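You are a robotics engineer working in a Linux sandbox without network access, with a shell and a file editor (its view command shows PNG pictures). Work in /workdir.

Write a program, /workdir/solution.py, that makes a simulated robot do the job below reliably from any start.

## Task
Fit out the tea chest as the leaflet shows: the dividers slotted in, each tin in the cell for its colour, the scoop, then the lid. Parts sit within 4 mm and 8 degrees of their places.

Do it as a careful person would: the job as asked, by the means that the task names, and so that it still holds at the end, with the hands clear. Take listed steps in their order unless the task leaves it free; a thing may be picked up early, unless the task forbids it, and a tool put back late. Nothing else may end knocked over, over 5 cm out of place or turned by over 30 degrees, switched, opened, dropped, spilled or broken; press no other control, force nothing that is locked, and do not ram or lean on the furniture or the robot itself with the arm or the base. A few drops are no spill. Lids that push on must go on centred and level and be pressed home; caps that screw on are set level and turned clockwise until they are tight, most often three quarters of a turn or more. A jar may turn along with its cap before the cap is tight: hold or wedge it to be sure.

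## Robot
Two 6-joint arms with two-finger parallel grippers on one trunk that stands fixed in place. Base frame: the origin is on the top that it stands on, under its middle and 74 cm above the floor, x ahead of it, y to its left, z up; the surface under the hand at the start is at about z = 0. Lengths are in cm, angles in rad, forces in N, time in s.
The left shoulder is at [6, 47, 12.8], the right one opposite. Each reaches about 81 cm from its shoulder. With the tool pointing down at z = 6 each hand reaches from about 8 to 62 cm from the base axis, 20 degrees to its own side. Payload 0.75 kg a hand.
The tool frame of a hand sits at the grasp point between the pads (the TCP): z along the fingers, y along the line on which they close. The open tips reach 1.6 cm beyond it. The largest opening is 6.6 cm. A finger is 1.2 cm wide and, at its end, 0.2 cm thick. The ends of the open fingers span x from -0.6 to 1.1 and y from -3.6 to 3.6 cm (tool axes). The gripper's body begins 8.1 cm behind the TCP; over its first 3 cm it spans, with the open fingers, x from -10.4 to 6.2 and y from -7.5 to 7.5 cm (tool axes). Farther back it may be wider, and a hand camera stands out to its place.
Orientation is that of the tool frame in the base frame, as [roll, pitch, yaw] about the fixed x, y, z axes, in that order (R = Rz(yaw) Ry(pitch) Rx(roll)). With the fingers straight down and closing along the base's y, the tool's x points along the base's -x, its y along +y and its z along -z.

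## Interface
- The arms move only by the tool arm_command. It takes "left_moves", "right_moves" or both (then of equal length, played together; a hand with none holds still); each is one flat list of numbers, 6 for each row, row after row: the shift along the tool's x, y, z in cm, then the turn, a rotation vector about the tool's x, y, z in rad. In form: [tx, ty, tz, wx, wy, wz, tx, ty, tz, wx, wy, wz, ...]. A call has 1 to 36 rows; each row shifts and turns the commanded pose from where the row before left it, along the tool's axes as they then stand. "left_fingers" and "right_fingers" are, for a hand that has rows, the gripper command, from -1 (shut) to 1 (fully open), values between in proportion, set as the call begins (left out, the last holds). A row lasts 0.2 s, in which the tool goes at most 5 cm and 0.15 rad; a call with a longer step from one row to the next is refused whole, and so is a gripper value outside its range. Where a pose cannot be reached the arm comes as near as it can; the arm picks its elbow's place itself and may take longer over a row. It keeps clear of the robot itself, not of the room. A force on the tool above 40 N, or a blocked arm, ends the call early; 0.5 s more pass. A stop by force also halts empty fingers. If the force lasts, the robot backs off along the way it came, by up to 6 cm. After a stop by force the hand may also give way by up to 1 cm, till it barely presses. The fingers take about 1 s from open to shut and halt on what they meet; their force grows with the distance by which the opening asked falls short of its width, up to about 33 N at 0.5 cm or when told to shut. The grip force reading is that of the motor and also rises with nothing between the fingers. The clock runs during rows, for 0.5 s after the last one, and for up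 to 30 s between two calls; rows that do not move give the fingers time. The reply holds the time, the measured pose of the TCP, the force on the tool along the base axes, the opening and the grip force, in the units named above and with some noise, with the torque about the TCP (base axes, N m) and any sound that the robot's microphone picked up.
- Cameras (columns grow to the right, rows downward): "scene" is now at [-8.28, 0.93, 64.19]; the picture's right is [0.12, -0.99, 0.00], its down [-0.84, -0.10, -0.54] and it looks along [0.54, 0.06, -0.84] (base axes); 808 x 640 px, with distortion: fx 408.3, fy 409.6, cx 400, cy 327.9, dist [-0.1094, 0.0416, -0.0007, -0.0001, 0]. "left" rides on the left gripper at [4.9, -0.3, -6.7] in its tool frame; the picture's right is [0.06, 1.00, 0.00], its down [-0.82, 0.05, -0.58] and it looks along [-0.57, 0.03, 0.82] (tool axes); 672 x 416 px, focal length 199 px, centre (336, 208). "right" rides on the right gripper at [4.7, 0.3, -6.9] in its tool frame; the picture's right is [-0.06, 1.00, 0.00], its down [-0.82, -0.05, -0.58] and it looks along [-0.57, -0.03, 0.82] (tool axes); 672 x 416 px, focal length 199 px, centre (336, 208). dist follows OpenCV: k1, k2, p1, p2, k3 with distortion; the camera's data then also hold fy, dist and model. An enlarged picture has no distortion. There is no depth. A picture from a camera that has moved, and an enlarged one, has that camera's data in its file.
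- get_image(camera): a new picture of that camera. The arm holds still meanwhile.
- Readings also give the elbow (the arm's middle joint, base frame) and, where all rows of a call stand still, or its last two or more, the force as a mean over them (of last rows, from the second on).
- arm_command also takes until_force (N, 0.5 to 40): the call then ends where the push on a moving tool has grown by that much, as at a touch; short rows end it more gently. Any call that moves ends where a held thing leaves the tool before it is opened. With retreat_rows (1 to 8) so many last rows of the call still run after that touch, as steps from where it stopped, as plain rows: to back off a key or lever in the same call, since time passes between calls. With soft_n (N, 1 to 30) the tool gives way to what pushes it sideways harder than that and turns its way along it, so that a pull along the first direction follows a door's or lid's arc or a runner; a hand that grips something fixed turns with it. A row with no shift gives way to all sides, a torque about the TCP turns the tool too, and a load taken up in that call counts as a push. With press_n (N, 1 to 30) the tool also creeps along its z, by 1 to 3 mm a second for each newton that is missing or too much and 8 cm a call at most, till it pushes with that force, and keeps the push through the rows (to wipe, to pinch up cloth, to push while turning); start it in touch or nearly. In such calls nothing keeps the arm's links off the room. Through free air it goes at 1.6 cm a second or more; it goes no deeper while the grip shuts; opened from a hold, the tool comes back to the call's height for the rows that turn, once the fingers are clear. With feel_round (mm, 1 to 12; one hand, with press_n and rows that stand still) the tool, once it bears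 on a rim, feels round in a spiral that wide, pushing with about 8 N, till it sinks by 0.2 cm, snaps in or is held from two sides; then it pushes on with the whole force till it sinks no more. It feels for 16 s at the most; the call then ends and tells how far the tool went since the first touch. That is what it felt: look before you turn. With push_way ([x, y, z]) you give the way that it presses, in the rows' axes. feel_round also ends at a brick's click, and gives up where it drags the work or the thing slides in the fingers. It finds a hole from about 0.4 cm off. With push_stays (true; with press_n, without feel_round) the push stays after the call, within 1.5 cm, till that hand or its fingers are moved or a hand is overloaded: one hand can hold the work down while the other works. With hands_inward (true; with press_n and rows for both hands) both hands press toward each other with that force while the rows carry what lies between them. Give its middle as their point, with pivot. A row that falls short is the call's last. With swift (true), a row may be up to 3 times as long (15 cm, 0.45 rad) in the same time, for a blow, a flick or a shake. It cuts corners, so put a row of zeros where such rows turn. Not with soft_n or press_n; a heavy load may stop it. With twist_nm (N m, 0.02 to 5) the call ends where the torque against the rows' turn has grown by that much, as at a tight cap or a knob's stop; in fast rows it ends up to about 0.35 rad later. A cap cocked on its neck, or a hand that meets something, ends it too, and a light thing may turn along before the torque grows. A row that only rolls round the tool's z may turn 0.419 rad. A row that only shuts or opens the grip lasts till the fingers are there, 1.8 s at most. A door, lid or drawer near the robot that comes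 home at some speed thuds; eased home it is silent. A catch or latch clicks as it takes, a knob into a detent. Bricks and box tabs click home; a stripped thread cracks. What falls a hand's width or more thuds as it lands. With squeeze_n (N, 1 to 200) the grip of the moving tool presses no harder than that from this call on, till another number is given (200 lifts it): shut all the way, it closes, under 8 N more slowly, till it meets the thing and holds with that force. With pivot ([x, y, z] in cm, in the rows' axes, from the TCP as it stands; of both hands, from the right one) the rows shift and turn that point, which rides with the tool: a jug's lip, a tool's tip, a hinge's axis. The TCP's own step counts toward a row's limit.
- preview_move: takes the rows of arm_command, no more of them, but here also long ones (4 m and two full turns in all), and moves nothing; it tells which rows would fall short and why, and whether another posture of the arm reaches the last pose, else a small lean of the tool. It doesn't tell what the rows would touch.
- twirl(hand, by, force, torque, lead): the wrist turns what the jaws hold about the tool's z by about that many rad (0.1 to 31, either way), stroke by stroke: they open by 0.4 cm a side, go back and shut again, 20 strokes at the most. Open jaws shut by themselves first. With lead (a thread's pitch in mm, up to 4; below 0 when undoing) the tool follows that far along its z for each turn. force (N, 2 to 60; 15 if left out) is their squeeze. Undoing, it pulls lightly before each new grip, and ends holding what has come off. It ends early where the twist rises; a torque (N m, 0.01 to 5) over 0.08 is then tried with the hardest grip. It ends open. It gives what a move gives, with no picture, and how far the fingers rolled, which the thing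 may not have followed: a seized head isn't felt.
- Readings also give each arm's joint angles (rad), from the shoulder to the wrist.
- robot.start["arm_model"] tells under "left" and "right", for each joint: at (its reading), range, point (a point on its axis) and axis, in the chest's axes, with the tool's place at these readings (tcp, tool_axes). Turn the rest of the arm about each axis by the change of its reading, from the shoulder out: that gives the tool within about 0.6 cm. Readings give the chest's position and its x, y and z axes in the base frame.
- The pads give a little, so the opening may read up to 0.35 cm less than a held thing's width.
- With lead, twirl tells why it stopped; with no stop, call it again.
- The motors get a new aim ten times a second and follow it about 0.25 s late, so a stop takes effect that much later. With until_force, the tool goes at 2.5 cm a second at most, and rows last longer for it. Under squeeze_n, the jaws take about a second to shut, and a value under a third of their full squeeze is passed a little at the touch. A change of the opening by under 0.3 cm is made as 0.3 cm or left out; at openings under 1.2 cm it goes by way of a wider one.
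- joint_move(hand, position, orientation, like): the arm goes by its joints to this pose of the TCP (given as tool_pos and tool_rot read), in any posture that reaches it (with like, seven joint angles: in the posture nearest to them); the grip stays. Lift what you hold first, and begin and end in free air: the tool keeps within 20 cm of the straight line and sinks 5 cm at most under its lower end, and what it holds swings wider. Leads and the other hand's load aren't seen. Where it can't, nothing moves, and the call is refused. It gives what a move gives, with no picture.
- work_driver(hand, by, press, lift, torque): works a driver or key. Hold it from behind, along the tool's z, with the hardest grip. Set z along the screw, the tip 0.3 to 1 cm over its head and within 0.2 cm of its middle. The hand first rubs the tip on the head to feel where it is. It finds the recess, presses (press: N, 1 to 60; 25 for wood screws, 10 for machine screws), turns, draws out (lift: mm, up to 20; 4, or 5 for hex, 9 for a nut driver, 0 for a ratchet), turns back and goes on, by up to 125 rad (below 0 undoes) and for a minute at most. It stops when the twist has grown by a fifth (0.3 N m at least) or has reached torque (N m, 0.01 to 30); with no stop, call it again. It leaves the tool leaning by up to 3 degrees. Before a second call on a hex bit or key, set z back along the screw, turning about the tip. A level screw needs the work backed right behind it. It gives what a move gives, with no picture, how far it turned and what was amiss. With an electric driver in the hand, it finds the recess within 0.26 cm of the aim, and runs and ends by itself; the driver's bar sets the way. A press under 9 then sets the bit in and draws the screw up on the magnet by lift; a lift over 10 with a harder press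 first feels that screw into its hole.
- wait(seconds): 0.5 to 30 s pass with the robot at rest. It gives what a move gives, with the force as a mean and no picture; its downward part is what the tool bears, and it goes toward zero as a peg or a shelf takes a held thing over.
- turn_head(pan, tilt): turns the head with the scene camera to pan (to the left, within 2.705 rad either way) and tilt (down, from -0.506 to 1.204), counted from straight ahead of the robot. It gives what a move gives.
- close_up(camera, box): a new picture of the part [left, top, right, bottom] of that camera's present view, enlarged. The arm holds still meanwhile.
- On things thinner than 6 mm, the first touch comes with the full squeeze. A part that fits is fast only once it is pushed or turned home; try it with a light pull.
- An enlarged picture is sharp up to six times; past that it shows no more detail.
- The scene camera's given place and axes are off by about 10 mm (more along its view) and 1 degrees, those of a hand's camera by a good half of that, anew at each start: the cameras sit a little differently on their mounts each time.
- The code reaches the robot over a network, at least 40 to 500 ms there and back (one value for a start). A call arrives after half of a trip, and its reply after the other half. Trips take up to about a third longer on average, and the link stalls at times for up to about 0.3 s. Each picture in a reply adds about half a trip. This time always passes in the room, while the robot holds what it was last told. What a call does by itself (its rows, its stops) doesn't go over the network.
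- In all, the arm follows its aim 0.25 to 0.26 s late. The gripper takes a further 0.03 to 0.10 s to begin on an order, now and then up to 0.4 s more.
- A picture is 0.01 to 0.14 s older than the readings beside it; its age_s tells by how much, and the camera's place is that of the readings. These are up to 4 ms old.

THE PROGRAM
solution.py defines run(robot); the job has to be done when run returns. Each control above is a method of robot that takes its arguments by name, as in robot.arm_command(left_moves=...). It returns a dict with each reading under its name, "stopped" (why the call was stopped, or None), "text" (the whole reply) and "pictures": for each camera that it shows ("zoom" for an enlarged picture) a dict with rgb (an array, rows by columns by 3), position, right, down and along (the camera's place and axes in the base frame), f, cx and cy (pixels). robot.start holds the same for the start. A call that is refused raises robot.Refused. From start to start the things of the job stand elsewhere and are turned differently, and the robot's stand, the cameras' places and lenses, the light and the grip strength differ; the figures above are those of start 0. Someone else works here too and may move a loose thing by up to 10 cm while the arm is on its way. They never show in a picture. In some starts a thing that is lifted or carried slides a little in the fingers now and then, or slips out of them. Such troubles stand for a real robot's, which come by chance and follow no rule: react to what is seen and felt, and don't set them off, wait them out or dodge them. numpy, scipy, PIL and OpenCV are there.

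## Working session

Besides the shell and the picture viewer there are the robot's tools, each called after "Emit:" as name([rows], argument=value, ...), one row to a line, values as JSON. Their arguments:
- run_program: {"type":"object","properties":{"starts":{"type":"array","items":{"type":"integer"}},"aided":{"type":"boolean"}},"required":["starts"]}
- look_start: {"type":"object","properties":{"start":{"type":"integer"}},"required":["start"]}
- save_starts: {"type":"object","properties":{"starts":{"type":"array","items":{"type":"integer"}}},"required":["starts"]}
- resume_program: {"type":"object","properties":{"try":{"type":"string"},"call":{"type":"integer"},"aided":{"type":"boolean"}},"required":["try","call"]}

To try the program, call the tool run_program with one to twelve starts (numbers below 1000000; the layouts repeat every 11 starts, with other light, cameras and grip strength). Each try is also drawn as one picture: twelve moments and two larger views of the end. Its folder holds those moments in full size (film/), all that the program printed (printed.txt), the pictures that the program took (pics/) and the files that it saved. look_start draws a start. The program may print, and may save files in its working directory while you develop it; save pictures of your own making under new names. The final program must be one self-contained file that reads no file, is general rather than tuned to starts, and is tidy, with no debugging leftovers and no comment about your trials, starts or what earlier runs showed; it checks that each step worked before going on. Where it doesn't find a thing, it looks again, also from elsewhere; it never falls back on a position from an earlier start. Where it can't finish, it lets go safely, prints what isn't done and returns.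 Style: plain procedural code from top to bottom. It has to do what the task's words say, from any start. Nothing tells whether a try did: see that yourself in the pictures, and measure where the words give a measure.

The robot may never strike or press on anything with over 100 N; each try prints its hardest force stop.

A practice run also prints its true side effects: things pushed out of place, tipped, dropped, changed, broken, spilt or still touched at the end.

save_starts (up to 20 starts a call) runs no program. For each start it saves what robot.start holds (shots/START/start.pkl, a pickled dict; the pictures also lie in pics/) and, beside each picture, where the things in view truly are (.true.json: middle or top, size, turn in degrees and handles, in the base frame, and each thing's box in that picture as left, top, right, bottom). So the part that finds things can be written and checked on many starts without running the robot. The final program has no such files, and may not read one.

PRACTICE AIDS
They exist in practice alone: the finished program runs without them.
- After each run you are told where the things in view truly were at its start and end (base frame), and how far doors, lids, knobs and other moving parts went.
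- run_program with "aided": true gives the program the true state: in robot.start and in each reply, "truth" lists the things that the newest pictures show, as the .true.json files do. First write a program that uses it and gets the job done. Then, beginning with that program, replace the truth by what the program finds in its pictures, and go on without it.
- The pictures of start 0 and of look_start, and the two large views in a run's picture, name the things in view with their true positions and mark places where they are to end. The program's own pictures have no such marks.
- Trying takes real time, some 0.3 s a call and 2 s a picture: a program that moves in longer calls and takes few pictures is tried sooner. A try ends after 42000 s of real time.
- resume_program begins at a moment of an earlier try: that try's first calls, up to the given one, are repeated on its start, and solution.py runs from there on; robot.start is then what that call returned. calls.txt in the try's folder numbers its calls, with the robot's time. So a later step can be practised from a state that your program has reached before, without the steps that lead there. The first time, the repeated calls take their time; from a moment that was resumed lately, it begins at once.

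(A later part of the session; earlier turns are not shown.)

```bash
cd /workdir && cat src/1_base.py src/2_vision.py
```

```text
"""Fits out the tea chest: dividers, tins, scoop and lid.

The scene camera finds the parts. Each arm is calibrated against the chest, and every grasp and
insertion is steered by fitting the edges of simple solid models to the pictures.
Lengths are in cm, angles in rad, and poses are 4 x 4 matrices in the base frame.
"""
from types import SimpleNamespace

import cv2
import numpy as np
from scipy.optimize import least_squares
from scipy.spatial.transform import Rotation
#DBGHEAD


class Trouble(Exception):
    """A step did not work out."""


# ---------------------------------------------------------------- geometry

def rot(turn):
    return cv2.Rodrigues(np.array(turn, float))[0]


def turn_of(matrix):
    return cv2.Rodrigues(np.ascontiguousarray(matrix[:3, :3]))[0].ravel()


def frame(axes, origin):
    pose = np.eye(4)
    pose[:3, :3], pose[:3, 3] = axes, origin
    return pose


def at(x=0.0, y=0.0, z=0.0, yaw=0.0):
    return frame(rot([0, 0, yaw]), [x, y, z])


def on_table(pose):
    return at(*pose[:2, 3], 0, np.arctan2(pose[1, 0], pose[0, 0]))


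def inv(pose):
    return frame(pose[:3, :3].T, -pose[:3, :3].T @ pose[:3, 3])


def apply(pose, points):
    return np.asarray(points, float) @ pose[:3, :3].T + pose[:3, 3]


def twist(change):
    """The pose for a shift (first three numbers) and a turn (last three)."""
    return frame(rot(change[3:]), change[:3])


def change_of(pose):
    return np.r_[pose[:3, 3], turn_of(pose)]


def norm(vectors):
    vectors = np.asarray(vectors)
    return np.sqrt(np.einsum("...i,...i", vectors, vectors))


def unit(vectors):
    return vectors / np.maximum(norm(vectors)[..., None], 1e-9)


def grid(*axes):
    return np.stack(np.meshgrid(*axes, indexing="ij"), -1).reshape(-1, len(axes)).astype(float)


def downward(x, y, z, yaw=0.0, lean=0.0):
    """A tool pose with the fingers down, leaning away from the camera's side by lean."""
    return frame(rot([0, 0, yaw]) @ rot([0, np.pi - lean, 0]), [x, y, z])


# ---------------------------------------------------------------- the parts

# Colours are brightness, red less green and blue less green, as logarithms, against the table's.
COLOURS = {
    "table": (0, 0, 0), "wood": (0.1, 0.25, -0.48), "brown": (-0.6, 0.42, -0.27),
    "black": (-0.9, 0, 0), "green": (-0.3, -0.45, -0.43), "red": (-0.44, 0.92, -0.09),
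    "yellow": (0.06, 0.16, -1.07), "blue": (-0.17, -0.32, 0.42), "white": (0.5, 0, 0),
    "purple": (-0.15, 0.3, 0.46), "orange": (-0.1, 0.6, -0.68),
}
# Places in the chest, as on the leaflet: x to its back, y to its left, z up from its underside.
FLOOR, RIM = 1.0, 5.0
GROOVES = (7.8, 2.6, -2.6, -7.8)
CELLS = {
    "yellow": (2.6, -5.2), "red": (2.6, 0), "green": (2.6, 5.2), "black": (2.6, 10.42),
    "orange": (-2.6, -5.2), "purple": (-2.6, 0), "white": (-2.6, 5.2), "blue": (-2.6, 10.42),
}
LONG_SEAT, SCOOP_SEAT = 2.2, -10.42
STAND_SLOTS = (6.6, 2.2, -2.2, -6.6)


def box(x, y, z):
    return "box", np.sort([x, y, z]).T.astype(float)


def cylinder(x, y, radius, z):
    return "cylinder", box((x - radius, x + radius), (y - radius, y + radius), z)[1]


def chest_solids():
    solids = [box((-6.1, 6.1), (-13.9, 13.9), (0.25, FLOOR)), box((-5.02, 5.02), (-13.22, -12.82), (FLOOR, RIM))]
    for side in (1, -1):
        solids += [box((-6, 6), (side * 13.22, side * 13.8), (FLOOR, RIM)),
                   box((side * 5.42, side * 6), (-13.22, 13.22), (FLOOR, RIM))]
        solids += [cylinder(side * 5.0, end * 12.78, 0.35, (RIM, 5.75)) for end in (1, -1)]
        for half, z in ((0.25, (FLOOR, RIM - 0.2)), (0.375, (RIM - 0.2, RIM))):
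            spans = zip([13.22] + [y - half for y in GROOVES], [y + half for y in GROOVES] + [-13.22])
            solids += [box((side * 5.02, side * 5.42), span, z) for span in spans]
            solids.append(box((side * half, side * 5.02), (12.82, 13.22), z))
    return solids


def solids_of(kind):
    """Each part's origin is under its middle; a divider's or the scoop's length is along x."""
    if kind == "chest":
        return chest_solids()
    if kind == "stand":
        rails = [box((-3.5, 3.5), (y + side * 0.25, y + side * 0.85), (1.2, 2.4))
                 for y in STAND_SLOTS for side in (1, -1)]
        return [box((-4, 4), (-8.5, 8.5), (0, 1.2))] + rails
    if kind == "rest":
        rails = [box((-6, 6), (side * 0.25, side * 0.85), (1.08, 2.28)) for side in (1, -1)]
        return [box((-7.05, 7.05), (-2.42, 2.42), (0, 1.08))] + rails
    if kind == "short":
        ears = [box((side * 0.25, side * 5.35), (-0.2, 0.2), (1.7, 3.4)) for side in (1, -1)]
        return [box((-5.35, 5.35), (-0.2, 0.2), (0, 1.7))] + ears
    if kind == "long":
        notches = [y - LONG_SEAT for y in GROOVES]
        spans = zip([10.95] + [x - 0.24 for x in notches], [x + 0.24 for x in notches] + [-10.95])
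        return [box((-10.95, 10.95), (-0.2, 0.2), (1.75, 3.4))] + [box(x, (-0.2, 0.2), (0, 1.75)) for x in spans]
    if kind == "tin":
        return [cylinder(0, 0, 2.21, (0.08, 6.12))]
    if kind == "scoop":
        return [cylinder(2.65, 0, 1.67, (0.05, 1.95)), box((-4.28, 1.1), (-0.68, 0.68), (0.08, 1.6))]
    walls = [box((side * 5.4, side * 6), (-13.8, 13.8), (0, 2.85)) for side in (1, -1)]
    ends = [box((-5.4, 5.4), (side * 13.2, side * 13.8), (0, 2.85)) for side in (1, -1)]
    knob = [cylinder(0, 0, 0.6, (2.85, 3.7)), cylinder(0, 0, 1.18, (3.7, 5.2))]
    return walls + ends + [box((-5.4, 5.4), (-1, 1), (2.45, 2.85))] + knob


def new_part(name, kind, colour="wood", solids=None):
    """base is what the part stands in, if anything, and seat its pose there; askew: it lies on other things."""
    solids = solids or solids_of(kind)
    corners = np.vstack([bounds for _, bounds in solids])
    return SimpleNamespace(name=name, kind=kind, colour=colour, solids=solids, pose=None, base=None, seat=None,
                           askew=False, was=None, bounds=np.array([corners.min(0), corners.max(0)]))


def posed(part, pose):
    return SimpleNamespace(**{**vars(part), "pose": pose})


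def distance(part, points):
    """Signed distance of each point from the part's surface."""
    local = apply(inv(part.pose), points)
    nearest = np.full(len(local), 1e3)
    for shape, (low, high) in part.solids:
        offset, half = np.abs(local - (low + high) / 2), (high - low) / 2
        if shape == "cylinder":
            offset, half = np.c_[norm(offset[:, :2]), offset[:, 2]], half[1:]
        beyond = offset - half
        nearest = np.minimum(nearest, norm(np.maximum(beyond, 0)) + np.minimum(beyond.max(1), 0))
    return nearest


def corners_of(part, pose):
    return apply(pose, grid(*part.bounds.T))


def middle_of(part, pose):
    """The pose of the part's middle."""
    return pose @ at(*part.bounds.mean(0))


def surface_of(part, spacing):
    """Evenly spread points on the part's surface, and the normals there (its own frame)."""
    part, counts = posed(part, at()), np.ceil(np.ptp(part.bounds, axis=0) / spacing / 2) + 1
    points = part.bounds.mean(0) + spacing * grid(*[np.arange(-count, count) + 0.5 for count in counts])
    points = points[np.abs(distance(part, points) - 0.01) < spacing / 2]
    gaps = distance(part, points)
    normals = unit(np.stack([distance(part, points + 0.01 * way) - gaps for way in np.eye(3)], 1))
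    return points - normals * gaps[:, None], normals


def levelled(part, pose):
    """The nearest pose in which the part lies flat on the table."""
    up = pose[2, :3] * (np.abs(pose[2, :3]) == np.abs(pose[2, :3]).max())
    if part.kind == "tin" and abs(pose[2, 2]) < 0.7:
        up = pose[2, :3] * [1, 1, 0]
    middle, up = middle_of(part, pose)[:3, 3], unit(up)
    height = 2.21 if part.kind == "tin" and up[2] == 0 else np.abs(up) @ np.ptp(part.bounds, axis=0) / 2
    tilt = np.cross(pose[:3, :3] @ up, [0, 0, 1])
    axes = rot(unit(tilt) * np.arcsin(norm(tilt))) @ pose[:3, :3]
    return frame(axes, [*middle[:2], height]) @ inv(middle_of(part, at()))


def finger_points(gap, side, heights):
    """Corners of a wedge-shaped finger's cross-sections at these heights over its tip (tool frame)."""
    return np.array([[front * (0.475 + 0.29 * d), side * (gap / 2 + out), 1.6 - d]
                     for d in heights for front in (1, -1) for out in (0.061 * d, 0.15 + 0.254 * d)])


def finger_hulls(gap):
    """Convex pieces that together cover both fingers (tool frame)."""
    hulls = []
    for side in (1, -1):
        knuckle = grid((-2.4, 2.6), side * (gap / 2 + np.array([0.5, 3.4])), (-4.9, -8.5))
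        hulls += [finger_points(gap, side, (0, 6.5)), np.vstack([finger_points(gap, side, (4.2,)), knuckle])]
    return hulls


def hand_shapes(gap):
    """Convex pieces that together cover a whole hand (tool frame)."""
    body = [grid((-3.5, 3.5), (-8, 8), (-8, -12)), grid((-11, 0), (-4, 4), (-8, -18)), grid((0, 6.4), (-2, 2), (-5.3, -11))]
    return finger_hulls(gap) + body


def hand_part(gap):
    """A hand as something to keep clear of."""
    pieces = [finger_points(gap, side, (height, height + 1.4)) for side in (1, -1) for height in (0, 1.4, 2.8)]
    pieces += hand_shapes(gap)[1:2] + hand_shapes(gap)[3:]
    solids = [box(*zip(piece.min(0), piece.max(0))) for piece in pieces]
    return new_part("hand", "hand", "black", solids + [cylinder(0, 0, 5, (-26, -8.1))])
# ---------------------------------------------------------------- pictures and edge fitting

CORNERS = grid(*[(0, 1)] * 3)


def new_picture(shot):
    """blind marks what the robot itself hides."""
    axes = Rotation.from_matrix(np.array([shot["right"], shot["down"], shot["along"]]).T).as_matrix()
    logs = np.log(cv2.GaussianBlur(shot["rgb"].astype(np.float32), (0, 0), 0.7) + 10)
    tones = np.dstack([logs.mean(2), logs[..., 0] - logs[..., 1], logs[..., 2] - logs[..., 1]])
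    return SimpleNamespace(pose=frame(axes, shot["position"]), focal=shot["f"], tones=tones,
                           rgb=shot["rgb"],  #DBG
                           centre=np.array([shot["cx"], shot["cy"]]) - 0.5, size=np.array(logs.shape[1::-1]),
                           blind=np.zeros(logs.shape[:2], np.uint8))


def project(picture, points):
    local = apply(inv(picture.pose), points)
    return local[..., :2] / np.maximum(local[..., 2:], 0.05) * picture.focal + picture.centre


def rays_of(picture, pixels):
    return unit(np.c_[(pixels - picture.centre) / picture.focal, np.ones(len(pixels))] @ picture.pose[:3, :3].T)


def sample(image, pixels, outside=None):
    border = dict(borderMode=cv2.BORDER_REPLICATE) if outside is None else dict(borderValue=outside)
    return cv2.remap(image, np.clip(pixels, -9, 9000).astype(np.float32), None, cv2.INTER_LINEAR, **border)


def paint(picture, mask, points, margin):
    """Marks in mask the picture of the points' convex hull, widened by margin pixels."""
    depth = apply(inv(picture.pose), points)[:, 2] - 0.3
    cuts = [points[i] + (points[j] - points[i]) * depth[i] / (depth[i] - depth[j])
            for i in np.flatnonzero(depth > 0) for j in np.flatnonzero(depth <= 0)]
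    if (depth > 0).any():
        pixels = project(picture, np.vstack([points[depth > 0], *cuts]))
        hull = cv2.convexHull(np.rint(pixels).astype(np.int32))
        cv2.fillConvexPoly(mask, hull, 1)
        cv2.polylines(mask, [hull], True, 1, 2 * int(margin) + 1)


def slabs(bounds, origin, ways):
    """Along each axis (rows), where each ray (columns) enters and leaves the bounds."""
    low, high = (bounds - origin)[..., None] / ways
    return np.minimum(low, high), np.maximum(low, high)


def cast(parts, eye, rays):
    """For each ray: depth, surface normal and index of the part it meets first (-1: the table)."""
    depth = np.where(rays[:, 2] < -1e-6, -eye[2] / np.minimum(rays[:, 2], -1e-6), 1e3)
    normal, owner = np.tile([0.0, 0, 1], (len(rays), 1)), np.full(len(rays), -1)
    for index, part in enumerate(parts):
        origin, ways = apply(inv(part.pose), eye), part.pose[:3, :3].T @ rays.T
        ways[np.abs(ways) < 1e-9] = 1e-9
        near, far = slabs(part.bounds, origin, ways)
        passing = np.flatnonzero(near.max(0) < far.min(0))
        ways = np.ascontiguousarray(ways[:, passing])
        for shape, bounds in part.solids if len(passing) else ():
            near, far = slabs(bounds, origin, ways)
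            if shape == "cylinder":
                offset, radius = origin[:2] - bounds.mean(0)[:2], (bounds[1, 0] - bounds[0, 0]) / 2
                a, b = ways[0] ** 2 + ways[1] ** 2, offset @ ways[:2]
                square = b * b - a * (offset @ offset - radius ** 2)
                root = np.sqrt(np.maximum(square, 0))
                near[0], far[0] = np.where(square > 0, (-b - root) / a, 1e6), (root - b) / a
                near[1], far[1] = -1e6, 1e6
            entry = near.max(0)
            hit = np.flatnonzero(entry < far.min(0))
            hit = hit[(entry[hit] > 0) & (entry[hit] < depth[passing[hit]])]
            if len(hit):
                face = near[:, hit].argmax(0)
                normals = -np.eye(3)[face] * np.sign(ways[:, hit].T)
                if shape == "cylinder":
                    normals[face == 0, :2] = unit(offset + (ways[:2, hit] * entry[hit]).T)[face == 0]
                depth[passing[hit]], owner[passing[hit]] = entry[hit], index
                normal[passing[hit]] = normals @ part.pose[:3, :3].T
    return depth, normal, owner


def box_edges(bounds):
    """Start and span of each edge of a box."""
    corners = np.where(CORNERS, bounds[1], bounds[0])
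    return [np.hstack([corners[CORNERS[:, axis] == 0], np.tile(span, (4, 1))])
            for axis, span in enumerate(np.diag(bounds[1] - bounds[0])) if span[axis] > 0.3]


def outline(part, eye, spacing):
    """Points and directions along all the part's edges, spacing rad apart as seen from eye."""
    eye = apply(inv(part.pose), eye)
    points, ways, lines = [], [], [np.zeros((0, 6))]
    for shape, bounds in part.solids:
        if shape == "box":
            lines += box_edges(bounds)
            continue
        middle, (low, high), radius = bounds.mean(0), bounds[:, 2], (bounds[1, 0] - bounds[0, 0]) / 2
        count = max(8, int(2 * np.pi * radius / (spacing * norm(middle - eye))))
        angles = np.arange(count) * 2 * np.pi / count
        for z in (low, high):
            points.append([*middle[:2], z] + radius * np.c_[np.cos(angles), np.sin(angles), 0 * angles])
            ways.append(np.c_[-np.sin(angles), np.cos(angles), 0 * angles])
        away = (eye - middle)[:2]
        for side in (1, -1) if norm(away) > radius else ():
            angle = np.arctan2(away[1], away[0]) + side * np.arccos(radius / norm(away))
            foot = middle[:2] + radius * np.array([np.cos(angle), np.sin(angle)])
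            lines.append([[*foot, low, 0, 0, high - low]])
    starts, spans = np.split(np.vstack(lines), 2, axis=1)
    counts = np.maximum(norm(spans) / (spacing * np.maximum(norm(starts + spans / 2 - eye), 5)), 1).astype(int)
    line = np.repeat(np.arange(len(counts)), counts)
    shares = (np.arange(len(line)) - (np.cumsum(counts) - counts)[line] + 0.5) / counts[line]
    points.append(starts[line] + spans[line] * shares[:, None])
    ways.append(unit(spans)[line])
    return apply(part.pose, np.vstack(points)), np.vstack(ways) @ part.pose[:3, :3].T


def visible_edges(picture, moving, still):
    """Where the picture should show edges of the moving parts, and with what step in colour."""
    eye, parts = picture.pose[:3, 3], moving + still
    apparent = norm(np.ptp(moving[0].bounds, axis=0)) / norm(moving[0].pose[:3, 3] - eye)
    spacing = np.clip(apparent / 30, 2 / picture.focal, 6 / picture.focal)
    points, ways = map(np.vstack, zip(*[outline(part, eye, spacing) for part in moving]))
    pixels = project(picture, points)
    keep = (apply(inv(picture.pose), points)[:, 2] > 1.5) & ((pixels > 3) & (pixels < picture.size - 4)).all(1)
    keep[keep] = picture.blind[pixels[keep, 1].astype(int), pixels[keep, 0].astype(int)] == 0
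    points, ways, pixels = points[keep], ways[keep], pixels[keep]
    along = unit(project(picture, points + 0.01 * ways) - pixels)
    across = np.c_[-along[:, 1], along[:, 0]]
    rays = rays_of(picture, np.vstack([pixels + step * across for step in (0.002, -0.002, 1.5, -1.5)]))
    depth, normal, owner = (np.stack(np.split(values, 4)) for values in cast(parts, eye, rays))
    keep = np.abs(depth[:2].min(0) - norm(points - eye)) < 0.06
    keep &= ((normal[0] * normal[1]).sum(1) < 0.8) | (owner[0] != owner[1]) | (np.abs(depth[0] - depth[1]) > 1)
    keep &= ((owner[:2] == owner[2:]) & ((normal[:2] * normal[2:]).sum(2) > 0.5)).all(0)
    colours = np.array([COLOURS[part.colour] for part in parts] + [COLOURS["table"]])
    step = colours[owner[0]] - colours[owner[1]]
    step[:, 0] += 0.4 * (normal[0, :, 2] - normal[1, :, 2])
    return SimpleNamespace(picture=picture, points=points[keep], pixels=pixels[keep], along=along[keep],
                           across=across[keep], step=step[keep])


def responses(edges, reach):
    """How much the picture looks like each edge, up to reach pixels to either side of it."""
    pixels = edges.pixels[:, None] + edges.across[:, None] * np.arange(-reach - 1, reach + 2)[:, None]
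    tones = sum(sample(edges.picture.tones, pixels + shift * edges.along[:, None]) for shift in (-2, 0, 2)) / 3
    slope, hue = tones[:, 2:] - tones[:, :-2], edges.step[:, None, 1:]
    colour = np.maximum((slope[..., 1:] * unit(hue)).sum(2), 0) / np.maximum(norm(hue), 0.2)
    light = np.abs(slope[..., 0]) * np.where(slope[..., 0] * edges.step[:, :1] < 0, 0.4, 1)
    strength = np.where(norm(hue) > 0.25, 2.5 * colour + 0.3 * light, 3 * light)
    return strength / (strength + 0.35) * (sample(edges.picture.blind, pixels[:, 1:-1], 1) == 0)


def search_shifts(slopes, response, spread, start, rng):
    """Random search, coarse to fine, for the change of pose that lays most edges on responses."""
    chosen = rng.permutation(len(slopes))[:300]
    slopes, response = slopes[chosen], response[chosen].astype(np.float32)
    reach, size = response.shape[1] // 2, len(start)
    cloud = np.vstack([np.zeros(size), rng.normal(size=(1500, size)) * spread])
    for blur in np.geomspace(max(reach / 8, 1), 0.8, 6):
        soft = cv2.GaussianBlur(cv2.dilate(response, np.ones((1, 2 * int(blur / 2) + 1))), (0, 1), blur)
        soft -= soft.mean(1, keepdims=True)
        soft[:, [0, -1]] = 0
        shifts = np.clip(np.rint(cloud @ slopes.T).astype(int) + reach, 0, 2 * reach)
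        score = soft[np.arange(len(soft)), shifts].mean(1) / (soft.max(1).mean() + 1e-6)
        best = cloud[np.argsort(0.004 * ((cloud + start) ** 2).sum(1) - score)[:40]]
        stiffness = slopes.T @ slopes / len(slopes) * size / (1.2 * blur) ** 2 + np.eye(size) * 4 / spread ** 2
        jitter = rng.normal(size=(800, size)) @ np.linalg.cholesky(np.linalg.inv(stiffness)).T
        cloud = np.vstack([best, best[(rng.random(800) ** 2 * 40).astype(int)] + jitter])
    return best[0]


def refine_shifts(slopes, response, start):
    """Least squares to the nearest peaks; gives the change and which edges found a peak."""
    left, middle, right = response[:, :-2], response[:, 1:-1], response[:, 2:]
    peaks = middle * ((middle >= left) & (middle > right) & (middle > 0.2))
    places = np.arange(middle.shape[1]) - middle.shape[1] // 2
    places = places + 0.5 * (left - right) / np.minimum(left - 2 * middle + right, -1e-6)
    change, rows = np.zeros(len(start)), np.arange(len(slopes))
    for width in (2.2, 1.5, 1.1, 1.1):
        misses = places - (slopes @ change)[:, None]
        weights = peaks * np.exp(-0.5 * (misses / width) ** 2)
        nearest = weights.argmax(1)
        weight, miss = weights[rows, nearest], misses[rows, nearest]
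        stiffness = slopes.T @ (slopes * weight[:, None]) / 4 + np.eye(len(start))
        change += np.linalg.solve(stiffness, slopes.T @ (weight * miss) / 4 - start - change)
    return change, (weight > 0.15) & (np.abs(miss) < 1.2)


def fit(pictures, moving, still, about, doubt, spreads=(1, 0.3, 0.1)):
    """Moves some parts together till their edges match the pictures.

    doubt holds the likely shifts and turns in the axes of the pose about. Gives the motion (base
    frame) and the share of the expected edges that were found.
    """
    dbg_keep(pictures, moving, still, about, doubt, spreads)  #DBG
    basis = np.diag(doubt)[:, np.flatnonzero(doubt)]
    state, rng, found = np.zeros(basis.shape[1]), np.random.default_rng(0), []
    for spread in (*spreads, 0, 0, 0):
        motion = about @ twist(basis @ state) @ inv(about)
        moved = [posed(part, motion @ part.pose) for part in moving]
        views = [visible_edges(picture, moved, still) for picture in pictures]
        views = [edges for edges in views if len(edges.points)]
        if sum(len(edges.points) for edges in views) < 10:
            DBG.n += 1  #DBG
            return np.eye(4), 0.0
        nudges = [about @ twist(basis @ (state + 1e-3 * one)) @ inv(motion @ about) for one in np.eye(len(state))]
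        slopes = np.vstack([np.stack([((project(e.picture, apply(nudge, e.points)) - e.pixels) * e.across).sum(1)
                                      for nudge in nudges], 1) for e in views]) * 1e3
        reach = int(np.clip(2.5 * spread * np.median(norm(slopes)), 4, 70))
        response = np.vstack([responses(edges, reach) for edges in views])
        if spread:
            state += search_shifts(slopes, response, spread, state, rng)
        else:
            change, found = refine_shifts(slopes, response, state)
            state += change
    dbg_fit(moving, views, found, basis @ state)  #DBG
    return about @ twist(basis @ state) @ inv(about), found.mean()


def fit_fingers(pictures, gap, guess):
    """The camera's pose in the fingers' own frame, from their dark outline in a mean picture."""
    image = np.mean([picture.tones[..., 0] for picture in pictures], 0).astype(np.float32)
    view = SimpleNamespace(**vars(pictures[0]))
    lines = []
    for side in (1, -1):
        tip, low, high = (finger_points(gap, side, (height,)) for height in (0, 3, 4))
        lines += [(tip[1], low[1]), (tip[2], tip[0]), (high[2], tip[2])]
    shares = np.linspace(0.1, 0.9, 12)[:, None]
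    signs = np.repeat([1, -1], 3 * len(shares))[:, None]
    ends = np.array([start + shares * (end - start) + 0.01 * k * (end - start) for k in (0, 1) for start, end in lines])
    doubt = np.array([0.8, 0.8, 0.8, 0.012, 0.012, 0.012])

    def contrast(state, soft, width):
        view.pose = guess @ twist(state * doubt)
        pixels, ahead = project(view, ends).reshape(2, -1, 2)
        outward = signs * unit(ahead - pixels) @ [[0, -1], [1, 0]]
        light, dark = sample(soft, np.stack([pixels + width * outward, pixels - width * outward]))
        return np.minimum(light - dark, 1).mean() - 0.002 * state @ state

    rng = np.random.default_rng(0)
    cloud = rng.normal(size=(1500, 6))
    for width in (8, 6, 4, 3, 2, 1.5, 1, 1, 1, 1):
        soft = cv2.GaussianBlur(image, (0, 0), width * 0.8)
        best = cloud[np.argsort([-contrast(state, soft, width) for state in cloud])[:25]]
        cloud = np.vstack([best, rng.multivariate_normal(best[:8].mean(0), 1.5 * np.cov(best.T), 500)])
    return guess @ twist(best[0] * doubt), contrast(best[0], image, 2.5)
```

```bash
cd /workdir && cat src/5c_fallen.py src/7_handle.py
```

```text
# ---------------------------------------------------------------- finding a part in any pose

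FINE = 0.2
FINE_X, FINE_Y = np.arange(-6, 72, FINE), np.arange(-60, 75, FINE)
FLAT = Rotation.create_group("O").as_matrix()  # the ways in which a box lies flat
# Turns that leave a part's outline much the same.
LOOK_ALIKES = {"short": [(0, 0, 0), (np.pi, 0, 0)], "long": np.pi * np.eye(4, 3, -1), "tin": [(0, 0, 0)], "lid": [(0, 0, 0)],
               "scoop": np.pi * np.vstack([np.eye(4, 3, -1), [(0.5, 0, 0), (-0.5, 0, 0)]])}


def seats_for(world, part):
    """The free seats that the part fits: what it would stand in, and its pose there."""
    seats = {"short": [(world.chest, at(0, y, FLOOR)) for y in GROOVES] + [(world.stand, at(0, y, 1.2)) for y in STAND_SLOTS],
             "long": [(world.chest, at(0, LONG_SEAT, FLOOR, np.pi / 2)), (world.rest, at(-0.25, 0, 1.2))],
             "tin": [(world.chest, at(*cell, FLOOR)) for cell in CELLS.values()],
             "scoop": [(world.chest, at(0, SCOOP_SEAT, FLOOR))], "lid": [(world.chest, at(0, 0, RIM))]}[part.kind]
    taken = [other for other in world.parts if other is not part and other.kind == part.kind]
    return [(base, seat) for base, seat in seats if base.pose is not None
            and not any(other.base is base and norm((other.seat - seat)[:3, 3]) < 1 for other in taken)]


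def evidence_for(world, view, part):
    """Per pixel: how much it speaks for (1) or against (-1) the part and its edges, and the known things' depth."""
    picture, others = view.picture, others_than(world, part)
    rays = rays_of(picture, grid(*map(np.arange, picture.blind.shape))[:, ::-1])

    def drawn(parts):
        depth, _, owner = cast(parts, picture.pose[:3, 3], rays)
        return depth.reshape(picture.blind.shape), (owner >= 0).reshape(picture.blind.shape).astype(np.uint8)

    depth, taken = drawn(others + world.fixtures)
    match = likeness(view.tones, part.colour, 1.45)
    area = np.where(taken, 0.5 * match - 0.6, 2 * match - 1)
    edges = (1 - taken) * edge_strength(view.tones) * cv2.dilate(match, np.ones((3, 3)))
    if view.usual and part.was is not None:
        change, changed = change_in(world, picture)
        shadow = (change[..., 0] < 0) & (norm(change[..., 1:]) < 0.05 - 0.25 * change[..., 0]) & (part.colour != "black")
        fresh = changed * (1 + (1.4 * match - 0.4) * np.where(shadow, 0.25, 1)) - 1
        moved = [other for other in others if other.was is not None and norm((other.was - other.pose).ravel()) > 0.3]
        stale = [posed(other, other.was) for other in moved + [part]] + moved
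        stale = cv2.dilate(drawn(stale)[1], np.ones((5, 5)))
        area = np.where(stale, np.where(taken, 0.6 * match - 0.4 - 0.3 * changed, area), fresh)
        edges = np.where(stale, edges, edge_strength(change))
    area, edges = ((image * (1 - picture.blind)).astype(np.float32) for image in (area, edges - 0.3))
    return SimpleNamespace(picture=picture, area=area, edges=edges, depth=depth.astype(np.float32))


def edge_strength(tones):
    slope = np.hypot(*(norm(cv2.Sobel(tones.astype(np.float32), -1, dx, 1 - dx)) for dx in (0, 1))) / 8
    return slope / (slope + 0.04)


def pose_scores(evidence, shape, turns, middles):
    """For many poses of a part's middle: the evidence within and along its outline, about 1 for a plain match."""
    eye, scores = evidence.picture.pose[:3, 3], 0
    facing = np.maximum(np.einsum("nij,ni->nj", turns, unit(eye - middles)) @ shape.normals.T, 0)
    for own, image, weight in ((shape.points, evidence.area, 2.5 * facing), (shape.edges, evidence.edges, 1.2)):
        points = own @ turns.transpose(0, 2, 1) + middles[:, None]
        pixels = project(evidence.picture, points)
        seen = norm(points - eye) < sample(evidence.depth, pixels) + 0.5
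        scores += (weight * seen * sample(image, pixels, 0)).mean(1)
    return scores


def shape_of(part):
    """Points on the part's surface and on its edges, about its middle."""
    points, normals = surface_of(part, 0.8 if part.kind == "lid" else 0.4)
    edges = outline(posed(part, at()), np.array([0, 0, 1e3]), 4e-4)[0]
    edges = edges[distance(posed(part, at()), edges + 0.1 * unit(edges - part.bounds.mean(0))) > 0]
    return SimpleNamespace(points=points - part.bounds.mean(0), normals=normals, edges=edges - part.bounds.mean(0))


def height_map(parts):
    """How high things reach over each point of the table."""
    sky = np.array([30, 0, 3e4])
    rays = unit(grid(FINE_X, FINE_Y, (0,)) - sky)
    return (sky[2] + rays[:, 2] * cast(parts, sky, rays)[0]).reshape(len(FINE_X), len(FINE_Y)).astype(np.float32)


def resting(heights, shape, turns, middles):
    """For many poses: how high the part's middle is when it bears on something, and how far beside its supports."""
    core = (shape.points - 0.15 * shape.normals) @ turns.transpose(0, 2, 1)
    cells = (core[..., 1::-1] + middles[:, None, 1::-1] - [FINE_Y[0], FINE_X[0]]) / FINE
    levels = (sample(heights, cells, 50) - core[..., 2]).max(1)
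    touching = sample(cv2.dilate(heights, np.ones((5, 5))), cells, 50) > core[..., 2] + levels[:, None] - 0.25
    ways = [(np.cos(angle), np.sin(angle), 0) for angle in np.arange(8) * np.pi / 4]
    overhang = np.max([np.where(touching, core @ way, 9).min(1) for way in ways], 0)
    return levels + 0.15, np.maximum(overhang, 0)


def likely_poses(world, evidence, part, shape):
    """Distinct poses, best first, in which the part would rest on the known things and fill the evidence."""
    rng, size, picture = np.random.default_rng(world.tries), np.ptp(part.bounds, axis=0), evidence.picture
    heights = height_map(others_than(world, part) + world.fixtures)
    rows, columns = np.nonzero(cv2.blur(evidence.area, (3, 3)) > 0.15)
    depths = evidence.depth[rows, columns] - rng.uniform(0, 4, len(rows))
    spots = picture.pose[:3, 3] + rays_of(picture, np.c_[columns, rows]) * depths[:, None]
    spots = spots[(np.abs(spots - [30, 5, 0]) < [33, 63, 12]).all(1)]
    if len(spots) < 10:
        return []
    middles = rng.choice(spots, 8000) + rng.normal(size=(8000, 3)) * size.max() / 8
    turns = np.vstack([Rotation.from_rotvec(rng.uniform(0, 7, (4000, 1)) * [0, 0, 1]).as_matrix() @ rng.choice(FLAT, 4000),
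                       Rotation.from_quat(rng.normal(size=(4000, 4))).as_matrix()])
    for spread in np.geomspace(1, 0.1, 10):
        middles[:, 2], overhang = resting(heights, shape, turns, middles)
        flat = np.abs(turns[:, 2]).max(1) > 0.9999
        if part.kind == "tin":
            flat = np.abs(np.abs(turns[:, 2, 2]) - 0.5) > 0.4999
        scores = pose_scores(evidence, shape, turns, middles) * (1 + 0.08 * flat - 0.02 * middles[:, 2])
        scores -= 0.12 * overhang
        looks = np.c_[middles, (turns * size / 2 @ turns.transpose(0, 2, 1)).reshape(-1, 9)]
        order, best = np.argsort(-scores), []
        while len(order) and len(best) < 25:
            best.append(order[0])
            order = order[norm(looks[order] - looks[order[0]]) > 0.6 + spread]
        poses = [frame(turns[i], middles[i]) @ inv(middle_of(part, at())) for i in best]
        changes = rng.normal(size=(len(best), 90, 6)) * spread * np.repeat([1, 4 / size.max()], 3)
        changes[:, :30, 3:5] = changes[:, 0] = 0
        turns = Rotation.from_rotvec(changes[..., 3:].reshape(-1, 3)).as_matrix() @ np.repeat(turns[best], 90, 0)
        middles = (middles[best, None] + changes[..., :3]).reshape(-1, 3)
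    return poses


def ring_contrast(world, picture, tin, height):
    """How plainly a picture shows the gold ring that runs round a tin's top at about this height."""
    eye = picture.pose[:3, 3]
    facing = np.arctan2(*apply(inv(tin.pose), eye)[1::-1])
    angles, heights = grid(facing + np.linspace(-1, 1, 15), height + np.linspace(-0.65, 0.65, 27)).T
    points = apply(tin.pose, np.c_[2.21 * np.cos(angles), 2.21 * np.sin(angles), heights]).reshape(15, 27, 3)
    pixels = project(picture, points)
    seen = cast([tin] + others_than(world), eye, unit(points[:, 13] - eye))[2] == 0
    tones = sample(picture.tones, pixels)[seen & (sample(picture.blind, pixels, 1)[:, 13] == 0)]
    ridge = ((tones[:, 5:-5] - tones[:, 10:]) * (tones[:, 5:-5] - tones[:, :-10])).sum(2)
    return np.percentile(np.sqrt(np.maximum(ridge, 0)), 30, axis=0).max() if len(tones) > 4 else 0.0


def top_up(world, pictures, tin):
    """The tin's pose with its top at the end that the ring shows, and with its y level."""
    rings = [sum(ring_contrast(world, picture, tin, height) for picture in pictures) for height in (4.6, 1.6)]
    dbg('  rings', np.array(rings), 'axis', tin.pose[:3, 2])  #DBG
    axis = tin.pose[:3, 2] * (1 if rings[0] + 0.15 * tin.pose[2, 2] ** 3 > rings[1] else -1)
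    level = unit(np.cross([1e-4, 0, 1], axis))
    return frame(np.c_[np.cross(level, axis), level, axis], middle_of(tin, tin.pose)[:3, 3]) @ inv(middle_of(tin, at()))


def near_chest(world, part):
    return (np.abs(apply(inv(world.chest.pose), middle_of(part, part.pose)[:3, 3])[:2]) < [9, 17]).all()


def look_closely(world, part):
    """Pictures of a part at the chest from a hand over it and from the far cameras."""
    x, y, z = middle_of(part, part.pose)[:3, 3]
    for height, turn, side in grid((9, 13), (0, 0.7, 1.4), (1, -1) if y > 0 else (-1, 1)):
        arm, pose = world.arms[int(side < 0)], downward(x + 1, y, z + height, -side * turn)
        q = joints_for(arm, pose, bend=0.5)
        if q is not None and room_around(world, apply(pose, np.vstack(hand_points(OPEN))), ()) > 3.5:
            travel(world, arm, pose, OPEN)
            register_parked(world, other_arm(world, arm))
            pictures = watch_chest(world, arm)
            park(world, [arm])
            return pictures
    return []


def lying_doubt(part, pose, reach):
    """The axes and the doubt for fitting a part that may lie at any slant."""
    turn = reach * np.minimum(1.5 / norm(np.ptp(part.bounds, axis=0) * (1 - np.eye(3))), 0.35)
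    return middle_of(part, pose), np.r_[reach, reach, reach, turn * [1, 1, part.kind != "tin"]]


def lies_flat(part, pose):
    return norm(corners_of(part, levelled(part, pose)) - corners_of(part, pose)).max() < 0.5


def in_seat(part, pose, seat, slack):
    """Whether a pose is as good as that of a seat."""
    shift = (middle_of(part, pose) - middle_of(part, seat))[:3, 3] * [1, 1, 0.5 if part.kind == "scoop" else 1]
    turn = min(norm(turn_of(inv(pose) @ seat @ at(yaw=yaw))) for yaw in TURNS[part.kind])
    return norm(shift) < slack and (pose[2, 2] > 0.99 if part.kind == "tin" else turn < 0.12)


def weigh(world, part, guesses, pictures, outline_score):
    """Fits each guess to the pictures; gives the best one's score, match and pose."""
    others, results, points = others_than(world, part), [], surface_of(part, 1.0 if part.kind == "lid" else 0.4)[0]
    seats = [base.pose @ seat for base, seat in seats_for(world, part)]
    for guess in guesses:
        for turn in LOOK_ALIKES[part.kind]:
            pose = middle_of(part, guess) @ twist([0, 0, 0, *turn]) @ inv(middle_of(part, at()))
            about, doubt = lying_doubt(part, pose, 0.35)
            flat = lies_flat(part, pose)
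            if flat:
                pose = levelled(part, pose)
                about, doubt = at(*about[:3, 3]), np.array([0.4, 0.4, 0.1, 0.003, 0.003, 0.08])
            motion, quality = fit(pictures, [posed(part, pose)], others, about, doubt, (1, 0.3))
            pose = motion @ pose
            settled = flat or any(in_seat(part, pose, seat, 0.4) for seat in seats)
            sunk = max(-room_around(world, apply(pose, points), [part]) - 0.3, 0)
            results.append(((quality + 0.1 * settled - sunk) * max(outline_score(pose), 0.03) ** 0.5, quality, pose))
            dbg('   guess', dbg_pose(middle_of(part, pose)), 'q %.2f sil %.2f sunk %.2f' % (quality, outline_score(pose), sunk), flat, settled)  #DBG
    return max(results, key=lambda result: result[0])


def search(world, view, part):
    """Looks for a part that may have fallen anywhere, at any slant; sets its pose if it is found."""
    evidence, shape, seats = evidence_for(world, view, part), shape_of(part), seats_for(world, part)

    def outline_score(pose):
        middle = middle_of(part, pose)[None]
        return pose_scores(evidence, shape, middle[:, :3, :3], middle[:, :3, 3])[0]

    guesses = likely_poses(world, evidence, part, shape)[:7]
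    guesses = sorted(guesses + [base.pose @ seat for base, seat in seats], key=outline_score, reverse=True)
    dbg_case(world, view, part, evidence, guesses, outline_score)  #DBG
    if not guesses or outline_score(guesses[0]) < (0.15 if view.usual else 0.4):
        return
    guesses = [pose for pose in guesses if outline_score(pose) > 0.4 * outline_score(guesses[0])
               and norm((middle_of(part, pose) - middle_of(part, guesses[0]))[:3, 3]) < 8]
    part.pose = guesses[0]
    try:
        pictures = look_closely(world, part) if near_chest(world, part) and view.usual else []
    finally:
        part.pose = None
    pictures = pictures or [view.zoom(np.vstack([corners_of(part, pose) for pose in guesses]))]
    _, quality, pose = weigh(world, part, guesses, pictures, outline_score)
    dbg_case_end(world, pictures, posed(part, pose), quality)  #DBG
    if quality < (0.4 if view.usual else 0.55):
        return
    part.pose = top_up(world, pictures, posed(part, pose)) if part.kind == "tin" else pose
    part.askew = not lies_flat(part, part.pose)
    part.pose = part.pose if part.askew else levelled(part, part.pose)
    for base, seat in seats:
        if in_seat(part, part.pose, base.pose @ seat, 0.42 + 0.04 * world.tries):
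            part.base, part.seat, part.pose, part.askew = base, seat, base.pose @ seat, False
    dbg('SEARCHED', part.name, dbg_pose(middle_of(part, part.pose)), 'askew' * bool(part.askew), part.base and part.base.name)  #DBG
# ---------------------------------------------------------------- taking and placing

# Heights of a part's underside over the chest's: where it hangs free of all else, where it is lined
# up, and the stages of its way down.
FREE = {"short": 5.3, "long": 5.3, "tin": 7.6, "scoop": 7.6, "lid": 7.6}
MOUTH = {"short": 5.3, "long": 5.3, "tin": 5.35, "scoop": 5.5, "lid": 6.3}
STAGES = {"short": (4.5,), "long": (3.8, 2.1), "tin": (3.8,), "scoop": (3.8,), "lid": ()}
# How far beyond each stage the hand aims, and by how much the part may stay short of it.
DEPTHS = {"short": (0.1, 0.22), "long": (0.1, 0.22), "tin": (-0.2, 1.1), "scoop": (-0.2, 0.7), "lid": (-0.05, 0.45)}
# How exactly each corner is lined up, along the chest's axes.
SLACK = {"short": (0.042, 0.09, 0.09), "long": (0.08, 0.06, 0.12), "tin": (0.1, 0.1, 0.1),
         "scoop": (0.1, 0.1, 0.4), "lid": (0.1, 0.1, 0.25)}
# How far a part may be from its last measured place in the fingers, and how far if it has slid (tool axes).
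GRIP_DOUBT = {"tin": (0.2, 0.1, 0.2, 0.004, 0.01, 0), "scoop": (0.2, 0.1, 0.2, 0.004, 0.015, 0.03),
              "short": (0.3, 0.1, 0.3, 0.02, 0.05, 0.03), "long": (0.3, 0.1, 0.3, 0.02, 0.05, 0.03),
              "lid": (0.2, 0.2, 0.3, 0.02, 0.04, 0.04)}
SLID_DOUBT = (0.9, 0.3, 0.9, 0.04, 0.18, 0.08)


def held_pose(arm):
    return hand_pose(arm) @ arm.grip


def misplacement(part, pose, goal):
    """How far each corner of the part's underside is from where it should be."""
    if part.kind == "tin":
        points = [[0, 0, 0], [0, 0, 3]]
    else:
        points = grid(*part.bounds.T[:2], (0,))
    return apply(pose, points) - apply(goal, points)


def watch_chest(world, arm):
    """Measures the chest with the two far cameras and the hand against the chest; gives all three pictures."""
    chest = world.chest
    held = [] if arm.held is None else [posed(arm.held, held_pose(arm))]
    around = np.vstack([corners_of(part, part.pose) for part in [chest] + held])
    firm = [chest] + [part for part in world.shorts + [world.long] if part.base is chest]
    still, far = [part for part in world.parts if part.pose is not None and all(part is not one for one in firm)] + held, []
    for picture in (side_picture(world, other_arm(world, arm), around), scene_picture(world, around)):
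        doubt = np.array([0.15, 0.15, 0.03, 0.001, 0.001, 0.006])
        motion, quality = fit([picture], firm, still, chest.pose, doubt, (1, 0.3))
        if quality > 0.45:
            far.append((picture, motion @ chest.pose))
    if not far:
        raise Trouble("the chest is not where it was")
    set_pose(world, chest, on_table(far[0][1]))
    for picture, seen in far:
        picture.pose = chest.pose @ inv(seen) @ picture.pose
    view = hand_picture(world, arm)
    hand = hand_pose(arm)
    motion, quality = fit([view], firm, still, hand, np.repeat([0.25, 0.008], 3), (1, 0.3))
    if quality < 0.5 and not arm.sure:
        motion, quality = fit([view], firm, still, hand, np.repeat([0.8, 0.025], 3))
    if quality < 0.35 and not arm.sure:
        raise Trouble("the chest is not where it was")
    if quality > 0.5 or not arm.sure:
        arm.drift, view.pose, arm.sure = inv(motion) @ arm.drift, inv(motion) @ view.pose, True
    return [view] + [picture for picture, _ in far]


def measure_grip(world, arm, pictures):
    """Measures how the held part sits in the fingers."""
    part, hand = arm.held, hand_pose(arm)
    scene = pictures, [posed(part, hand @ arm.grip)], others_than(world), hand @ at(z=1.4)
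    motion, quality = fit(*scene, np.array(GRIP_DOUBT[part.kind]), (1, 0.3))
    if quality < 0.55:
        wider = fit(*scene, np.array(SLID_DOUBT), (1, 1, 0.3, 0.1))
        if wider[1] > quality + 0.08:
            motion, quality = wider
    if quality < 0.3:
        raise Trouble("the %s is not in the fingers as it should be" % part.name)
    arm.grip = inv(hand) @ motion @ hand @ arm.grip


def sight(world, arm, part, reach, least):
    """Measures a part with the hand's camera, and the hand's height by it; least is the match that it needs."""
    at_chest = part.base is world.chest or part.askew and near_chest(world, part)
    pictures = watch_chest(world, arm) if at_chest else [hand_picture(world, arm)]
    if part.base is world.chest:
        return
    whole = part.base or part
    about, doubt = lying_doubt(part, part.pose, reach / 2)
    if not part.askew:
        about = at(*whole.pose[:2, 3]) if whole.pose[2, 2] > 0.99 else at(*about[:2, 3])
        spin = part.kind == "tin" and abs(part.pose[2, 2]) > 0.99
        doubt = np.array([reach, reach, 0.1 + reach / 3, 0.003, 0.003, 0 if spin else 0.06 * reach])
    motion, quality = fit(pictures, group_at(world, whole, whole.pose), others_than(world, whole), about, doubt)
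    if quality < least:
        raise Trouble("the %s is not where it was" % part.name)
    if not part.askew:
        x, y, z, _, _, yaw = change_of(inv(about) @ motion @ about)
        arm.drift, motion = at(z=-z) @ arm.drift, about @ at(x, y, 0, yaw) @ inv(about)
    set_pose(world, whole, motion @ whole.pose)


def holds(arm):
    return max(arm.width - 0.38, 0.15) < arm.gap < arm.width + 0.3


def close_on(arm, part, pose, grasp):
    """Shuts the fingers on the part at this pose, and opens them again unless they hold it."""
    arm.width = grasp.width
    try:
        set_fingers(arm, 0)
        dbg('  gap', arm.gap, 'force', arm.reply[arm.name + '_grasp_force'], 'grip', dbg_pose(inv(hand_pose(arm)) @ pose))  #DBG
        if not holds(arm):
            raise Trouble("the fingers missed the " + part.name)
    except Trouble:
        set_fingers(arm, grasp.opening)
        slide(arm, hand_pose(arm, arm.aim) @ at(z=-2.5))
        raise
    off = change_of(inv(hand_pose(arm)) @ pose @ grasp.hold)
    arm.held, arm.grip = part, twist(off * [1, 0, 1, 0, 1, 0]) @ inv(grasp.hold)


def pick(world, arm, part, grasp, least):
    """Takes the part with this grasp."""
    deep = part.base is world.chest or part.askew
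    top = max(corners_of(part, part.pose)[:, 2].max(), FREE[part.kind] - 0.5 if deep else 1.5)
    rise = min(top + 0.8 - apply(part.pose @ grasp.hold, [0, 0, 1.6])[2], 7.5)
    travel(world, arm, backed_off(part.pose @ grasp.hold, rise + 2), grasp.opening)
    register_parked(world, other_arm(world, arm))
    sight(world, arm, part, 0.8, least)
    for _ in range(5):
        settle(arm, backed_off(part.pose @ grasp.hold, rise))
        sight(world, arm, part, 0.25, least - 0.08)
        error = change_of(inv(backed_off(part.pose @ grasp.hold, rise)) @ hand_pose(arm))
        dbg('  pick error', error[:3], np.degrees(error[3:]), 'at', part.pose[:2, 3], 'dz %.2f' % arm.drift[2, 3])  #DBG
        if norm(error[:3]) < 0.16 + 0.08 * part.askew and norm(error[3:]) < 0.015 + 0.04 * part.askew:
            break
    if norm(error[:3]) > 0.45:
        raise Trouble("the hand does not come to rest over the " + part.name)
    glide(arm, need_joints(arm, part.pose @ grasp.hold @ at(z=grasp.press), arm.aim))
    error = change_of(inv(part.pose @ grasp.hold) @ hand_pose(arm))
    dbg('  down error', error[:3], np.degrees(error[3:]), 'force', arm.reply[arm.name + '_wrist_force'])  #DBG
    if norm(error[:3]) > 0.6:
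        raise Trouble("the fingers met something beside the " + part.name)
    close_on(arm, part, part.pose, grasp)
    part.pose, part.base, part.askew = None, None, False
    lift(arm, 4.5 if deep else 2.0)


def reach_to(arm, goal):
    """Brings the hand to a pose near by, in free air."""
    for _ in range(3):
        q = need_joints(arm, goal, arm.q)
        glide(arm, q)
        if norm((hand_pose(arm) - goal)[:3, 3]) < 0.25:
            break
        arm.bias = arm.bias + 0.8 * np.clip(q - arm.q, -0.02, 0.02)


def hand_over(world, move):
    """Holds the part out with the hand that picked it up, and takes it with the other."""
    giver, taker, part, hold = move.picker, move.placer, move.picker.held, move.take.hold
    travel(world, giver, move.meeting @ inv(giver.grip))
    pose = held_pose(giver)
    travel(world, taker, pose @ hold @ at(z=-8), move.take.opening)
    for reach, back in ((0.8, 4.5), (0.25, 3.5), (0.15, 0)):
        view = hand_picture(world, taker)
        for hull in arm_hulls(giver):
            paint(view, view.blind, hull, 3)
        about, doubt = lying_doubt(part, pose, reach)
        motion, quality = fit([view], [posed(part, pose)], [], about, doubt * [1, 1, 1, 0.5, 0.5, 0.5])
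        if quality < 0.35:
            raise Trouble("the %s hand does not see the %s that it is to take" % (taker.name, part.name))
        pose = motion @ pose
        reach_to(taker, pose @ hold @ at(z=-back))
        dbg('  meet', dbg_pose(inv(held_pose(giver)) @ pose), 'miss', dbg_pose(inv(pose @ hold @ at(z=-back)) @ hand_pose(taker)))  #DBG
    close_on(taker, part, pose, move.take)
    giver.held = None
    set_fingers(giver, move.grasp.width + 1.8)
    slide(giver, hand_pose(giver, giver.aim) @ at(z=-8), 1.0)


def approach(arm, goal, run):
    """Settles the held part run above a pose and lowers it there."""
    hand = goal @ inv(arm.grip)
    settle(arm, hand, run)
    return misplacement(arm.held, held_pose(arm), goal)


def seen_error(world, arm, spot):
    """How far the held part is from a pose in the chest, by all cameras and in the chest's axes."""
    measure_grip(world, arm, watch_chest(world, arm))
    return misplacement(arm.held, inv(world.chest.pose) @ held_pose(arm), spot)


def line_up(world, arm, seat):
    """Brings the held part to the mouth of its seat."""
    part = arm.held
    mouth = at(z=MOUTH[part.kind] - seat[2, 3]) @ seat
    run, slack = FREE[part.kind] - MOUTH[part.kind], np.array(SLACK[part.kind])
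    seen_error(world, arm, mouth)
    approach(arm, world.chest.pose @ at(z=run + 0.4) @ mouth, 0)
    for attempt in range(5):
        error = seen_error(world, arm, mouth)
        dbg('  seen error', error[[0, -1]].ravel(), 'grip', dbg_pose(arm.grip))  #DBG
        if attempt and (np.abs(np.c_[error[:, :2], error[:, 2] - error[:, 2].mean()]) < slack * (0.8 + 0.2 * attempt)).all():
            break
        for again in range(4):
            error = approach(arm, world.chest.pose @ mouth, run) @ world.chest.pose[:3, :3]
            dbg('  read error', error[[0, -1]].ravel())  #DBG
            if (np.abs(error[:, :2]) < slack[:2] * (0.8 + 0.2 * again)).all():
                break


def lower(world, arm, seat):
    """Lowers the held part into its seat by stages. If it catches, gives how far off it is."""
    part = arm.held
    loose, (beyond, short) = part.kind in ("tin", "scoop"), DEPTHS[part.kind]
    for height in (*STAGES[part.kind], seat[2, 3]):
        stage = at(z=height - seat[2, 3]) @ seat
        for push in range(2 if loose else 3):
            depth = held_pose(arm)[2, 3] - height + beyond
            if push == 0 and depth < 2:
                glide(arm, need_joints(arm, at(z=-depth) @ hand_pose(arm, arm.aim), arm.aim))
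            else:
                lift(arm, -min(depth, 0.4) if push else -depth, 0.3)
            error = misplacement(part, inv(world.chest.pose) @ held_pose(arm), stage)
            felt = error  #DBG
            if not loose:
                error = seen_error(world, arm, stage)
            dbg('  stage %.1f' % height, 'felt', felt[[0, -1]].ravel(), 'seen', error[[0, -1]].ravel(), 'force', arm.reply[arm.name + '_wrist_force'])  #DBG
            if np.ptp(error[:, 2]) > 0.35 and height > seat[2, 3] and part.kind == "short":
                return error
            if error[:, 2].max() < (short if height == seat[2, 3] else min(short, 0.5)):
                break
        else:
            return error
    return None


def let_go(arm, base, seat):
    """Opens the fingers and draws them up clear of the part, which stays at seat in base or on the table."""
    part = arm.held
    set_fingers(arm, LEAVE[part.kind])
    part.base, part.seat, part.pose, arm.held = base, seat, seat if base is None else base.pose @ seat, None
    rise = max(part.pose[2, 3] + part.bounds[1, 2], FREE[part.kind]) + 0.8
    lift(arm, rise - apply(hand_pose(arm, arm.aim), [0, 0, 1.6])[2])


def set_down(world, arm, spot):
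    """Puts the held part down on the table."""
    park(world, [other_arm(world, arm)])
    travel(world, arm, at(z=2) @ spot @ inv(arm.grip))
    settle(arm, at(z=0.9) @ spot @ inv(arm.grip))
    slide(arm, at(z=-0.3) @ spot @ inv(arm.grip), 0.2)
    let_go(arm, None, spot)


def insert(world, arm, seat):
    """Puts the held part at a seat in the chest, lets go and checks that it sits there."""
    part, chest = arm.held, world.chest
    park(world, [other_arm(world, arm)])
    dbg_drop(world, arm, seat, 'travel')  #DBG
    travel(world, arm, at(z=FREE[part.kind] + 1.5 - seat[2, 3]) @ chest.pose @ seat @ inv(arm.grip))
    dbg_drop(world, arm, seat, 'hover')  #DBG
    register_parked(world, other_arm(world, arm))
    aim = at(y=-0.05 * (part.kind == "long")) @ seat
    for _ in range(6):
        line_up(world, arm, aim)
        dbg_drop(world, arm, seat, 'mouth')  #DBG
        error = lower(world, arm, seat)
        if error is None:
            break
        if part.kind == "short":
            aim = at(x=0.03 * np.sign(seat[0, 0] * (error[0, 2] - error[-1, 2]))) @ aim
        lift(arm, MOUTH[part.kind] + 0.6 - corners_of(part, hand_pose(arm, arm.aim) @ arm.grip)[:, 2].min())
    else:
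        raise Trouble("the %s does not go into its place" % part.name)
    let_go(arm, chest, seat)
    pictures = watch_chest(world, arm)
    play = {"tin": 0.15, "scoop": 0.15, "lid": 0.15}.get(part.kind, 0.04)
    doubt = np.array([play, play, 0.3, 0.015, 0.015, 0.1 * play * (part.kind != "tin")])
    motion, quality = fit(pictures, [part], others_than(world, part), part.pose, doubt, (1, 0.3))
    dbg('PLACED', part.name, 'q %.2f' % quality, dbg_pose(inv(part.pose) @ motion @ part.pose))  #DBG
    if quality < 0.3 or not in_seat(part, motion @ part.pose, part.pose, 0.6 if part.kind == "scoop" else 0.4):
        raise Trouble("the %s does not sit in its place" % part.name)
```

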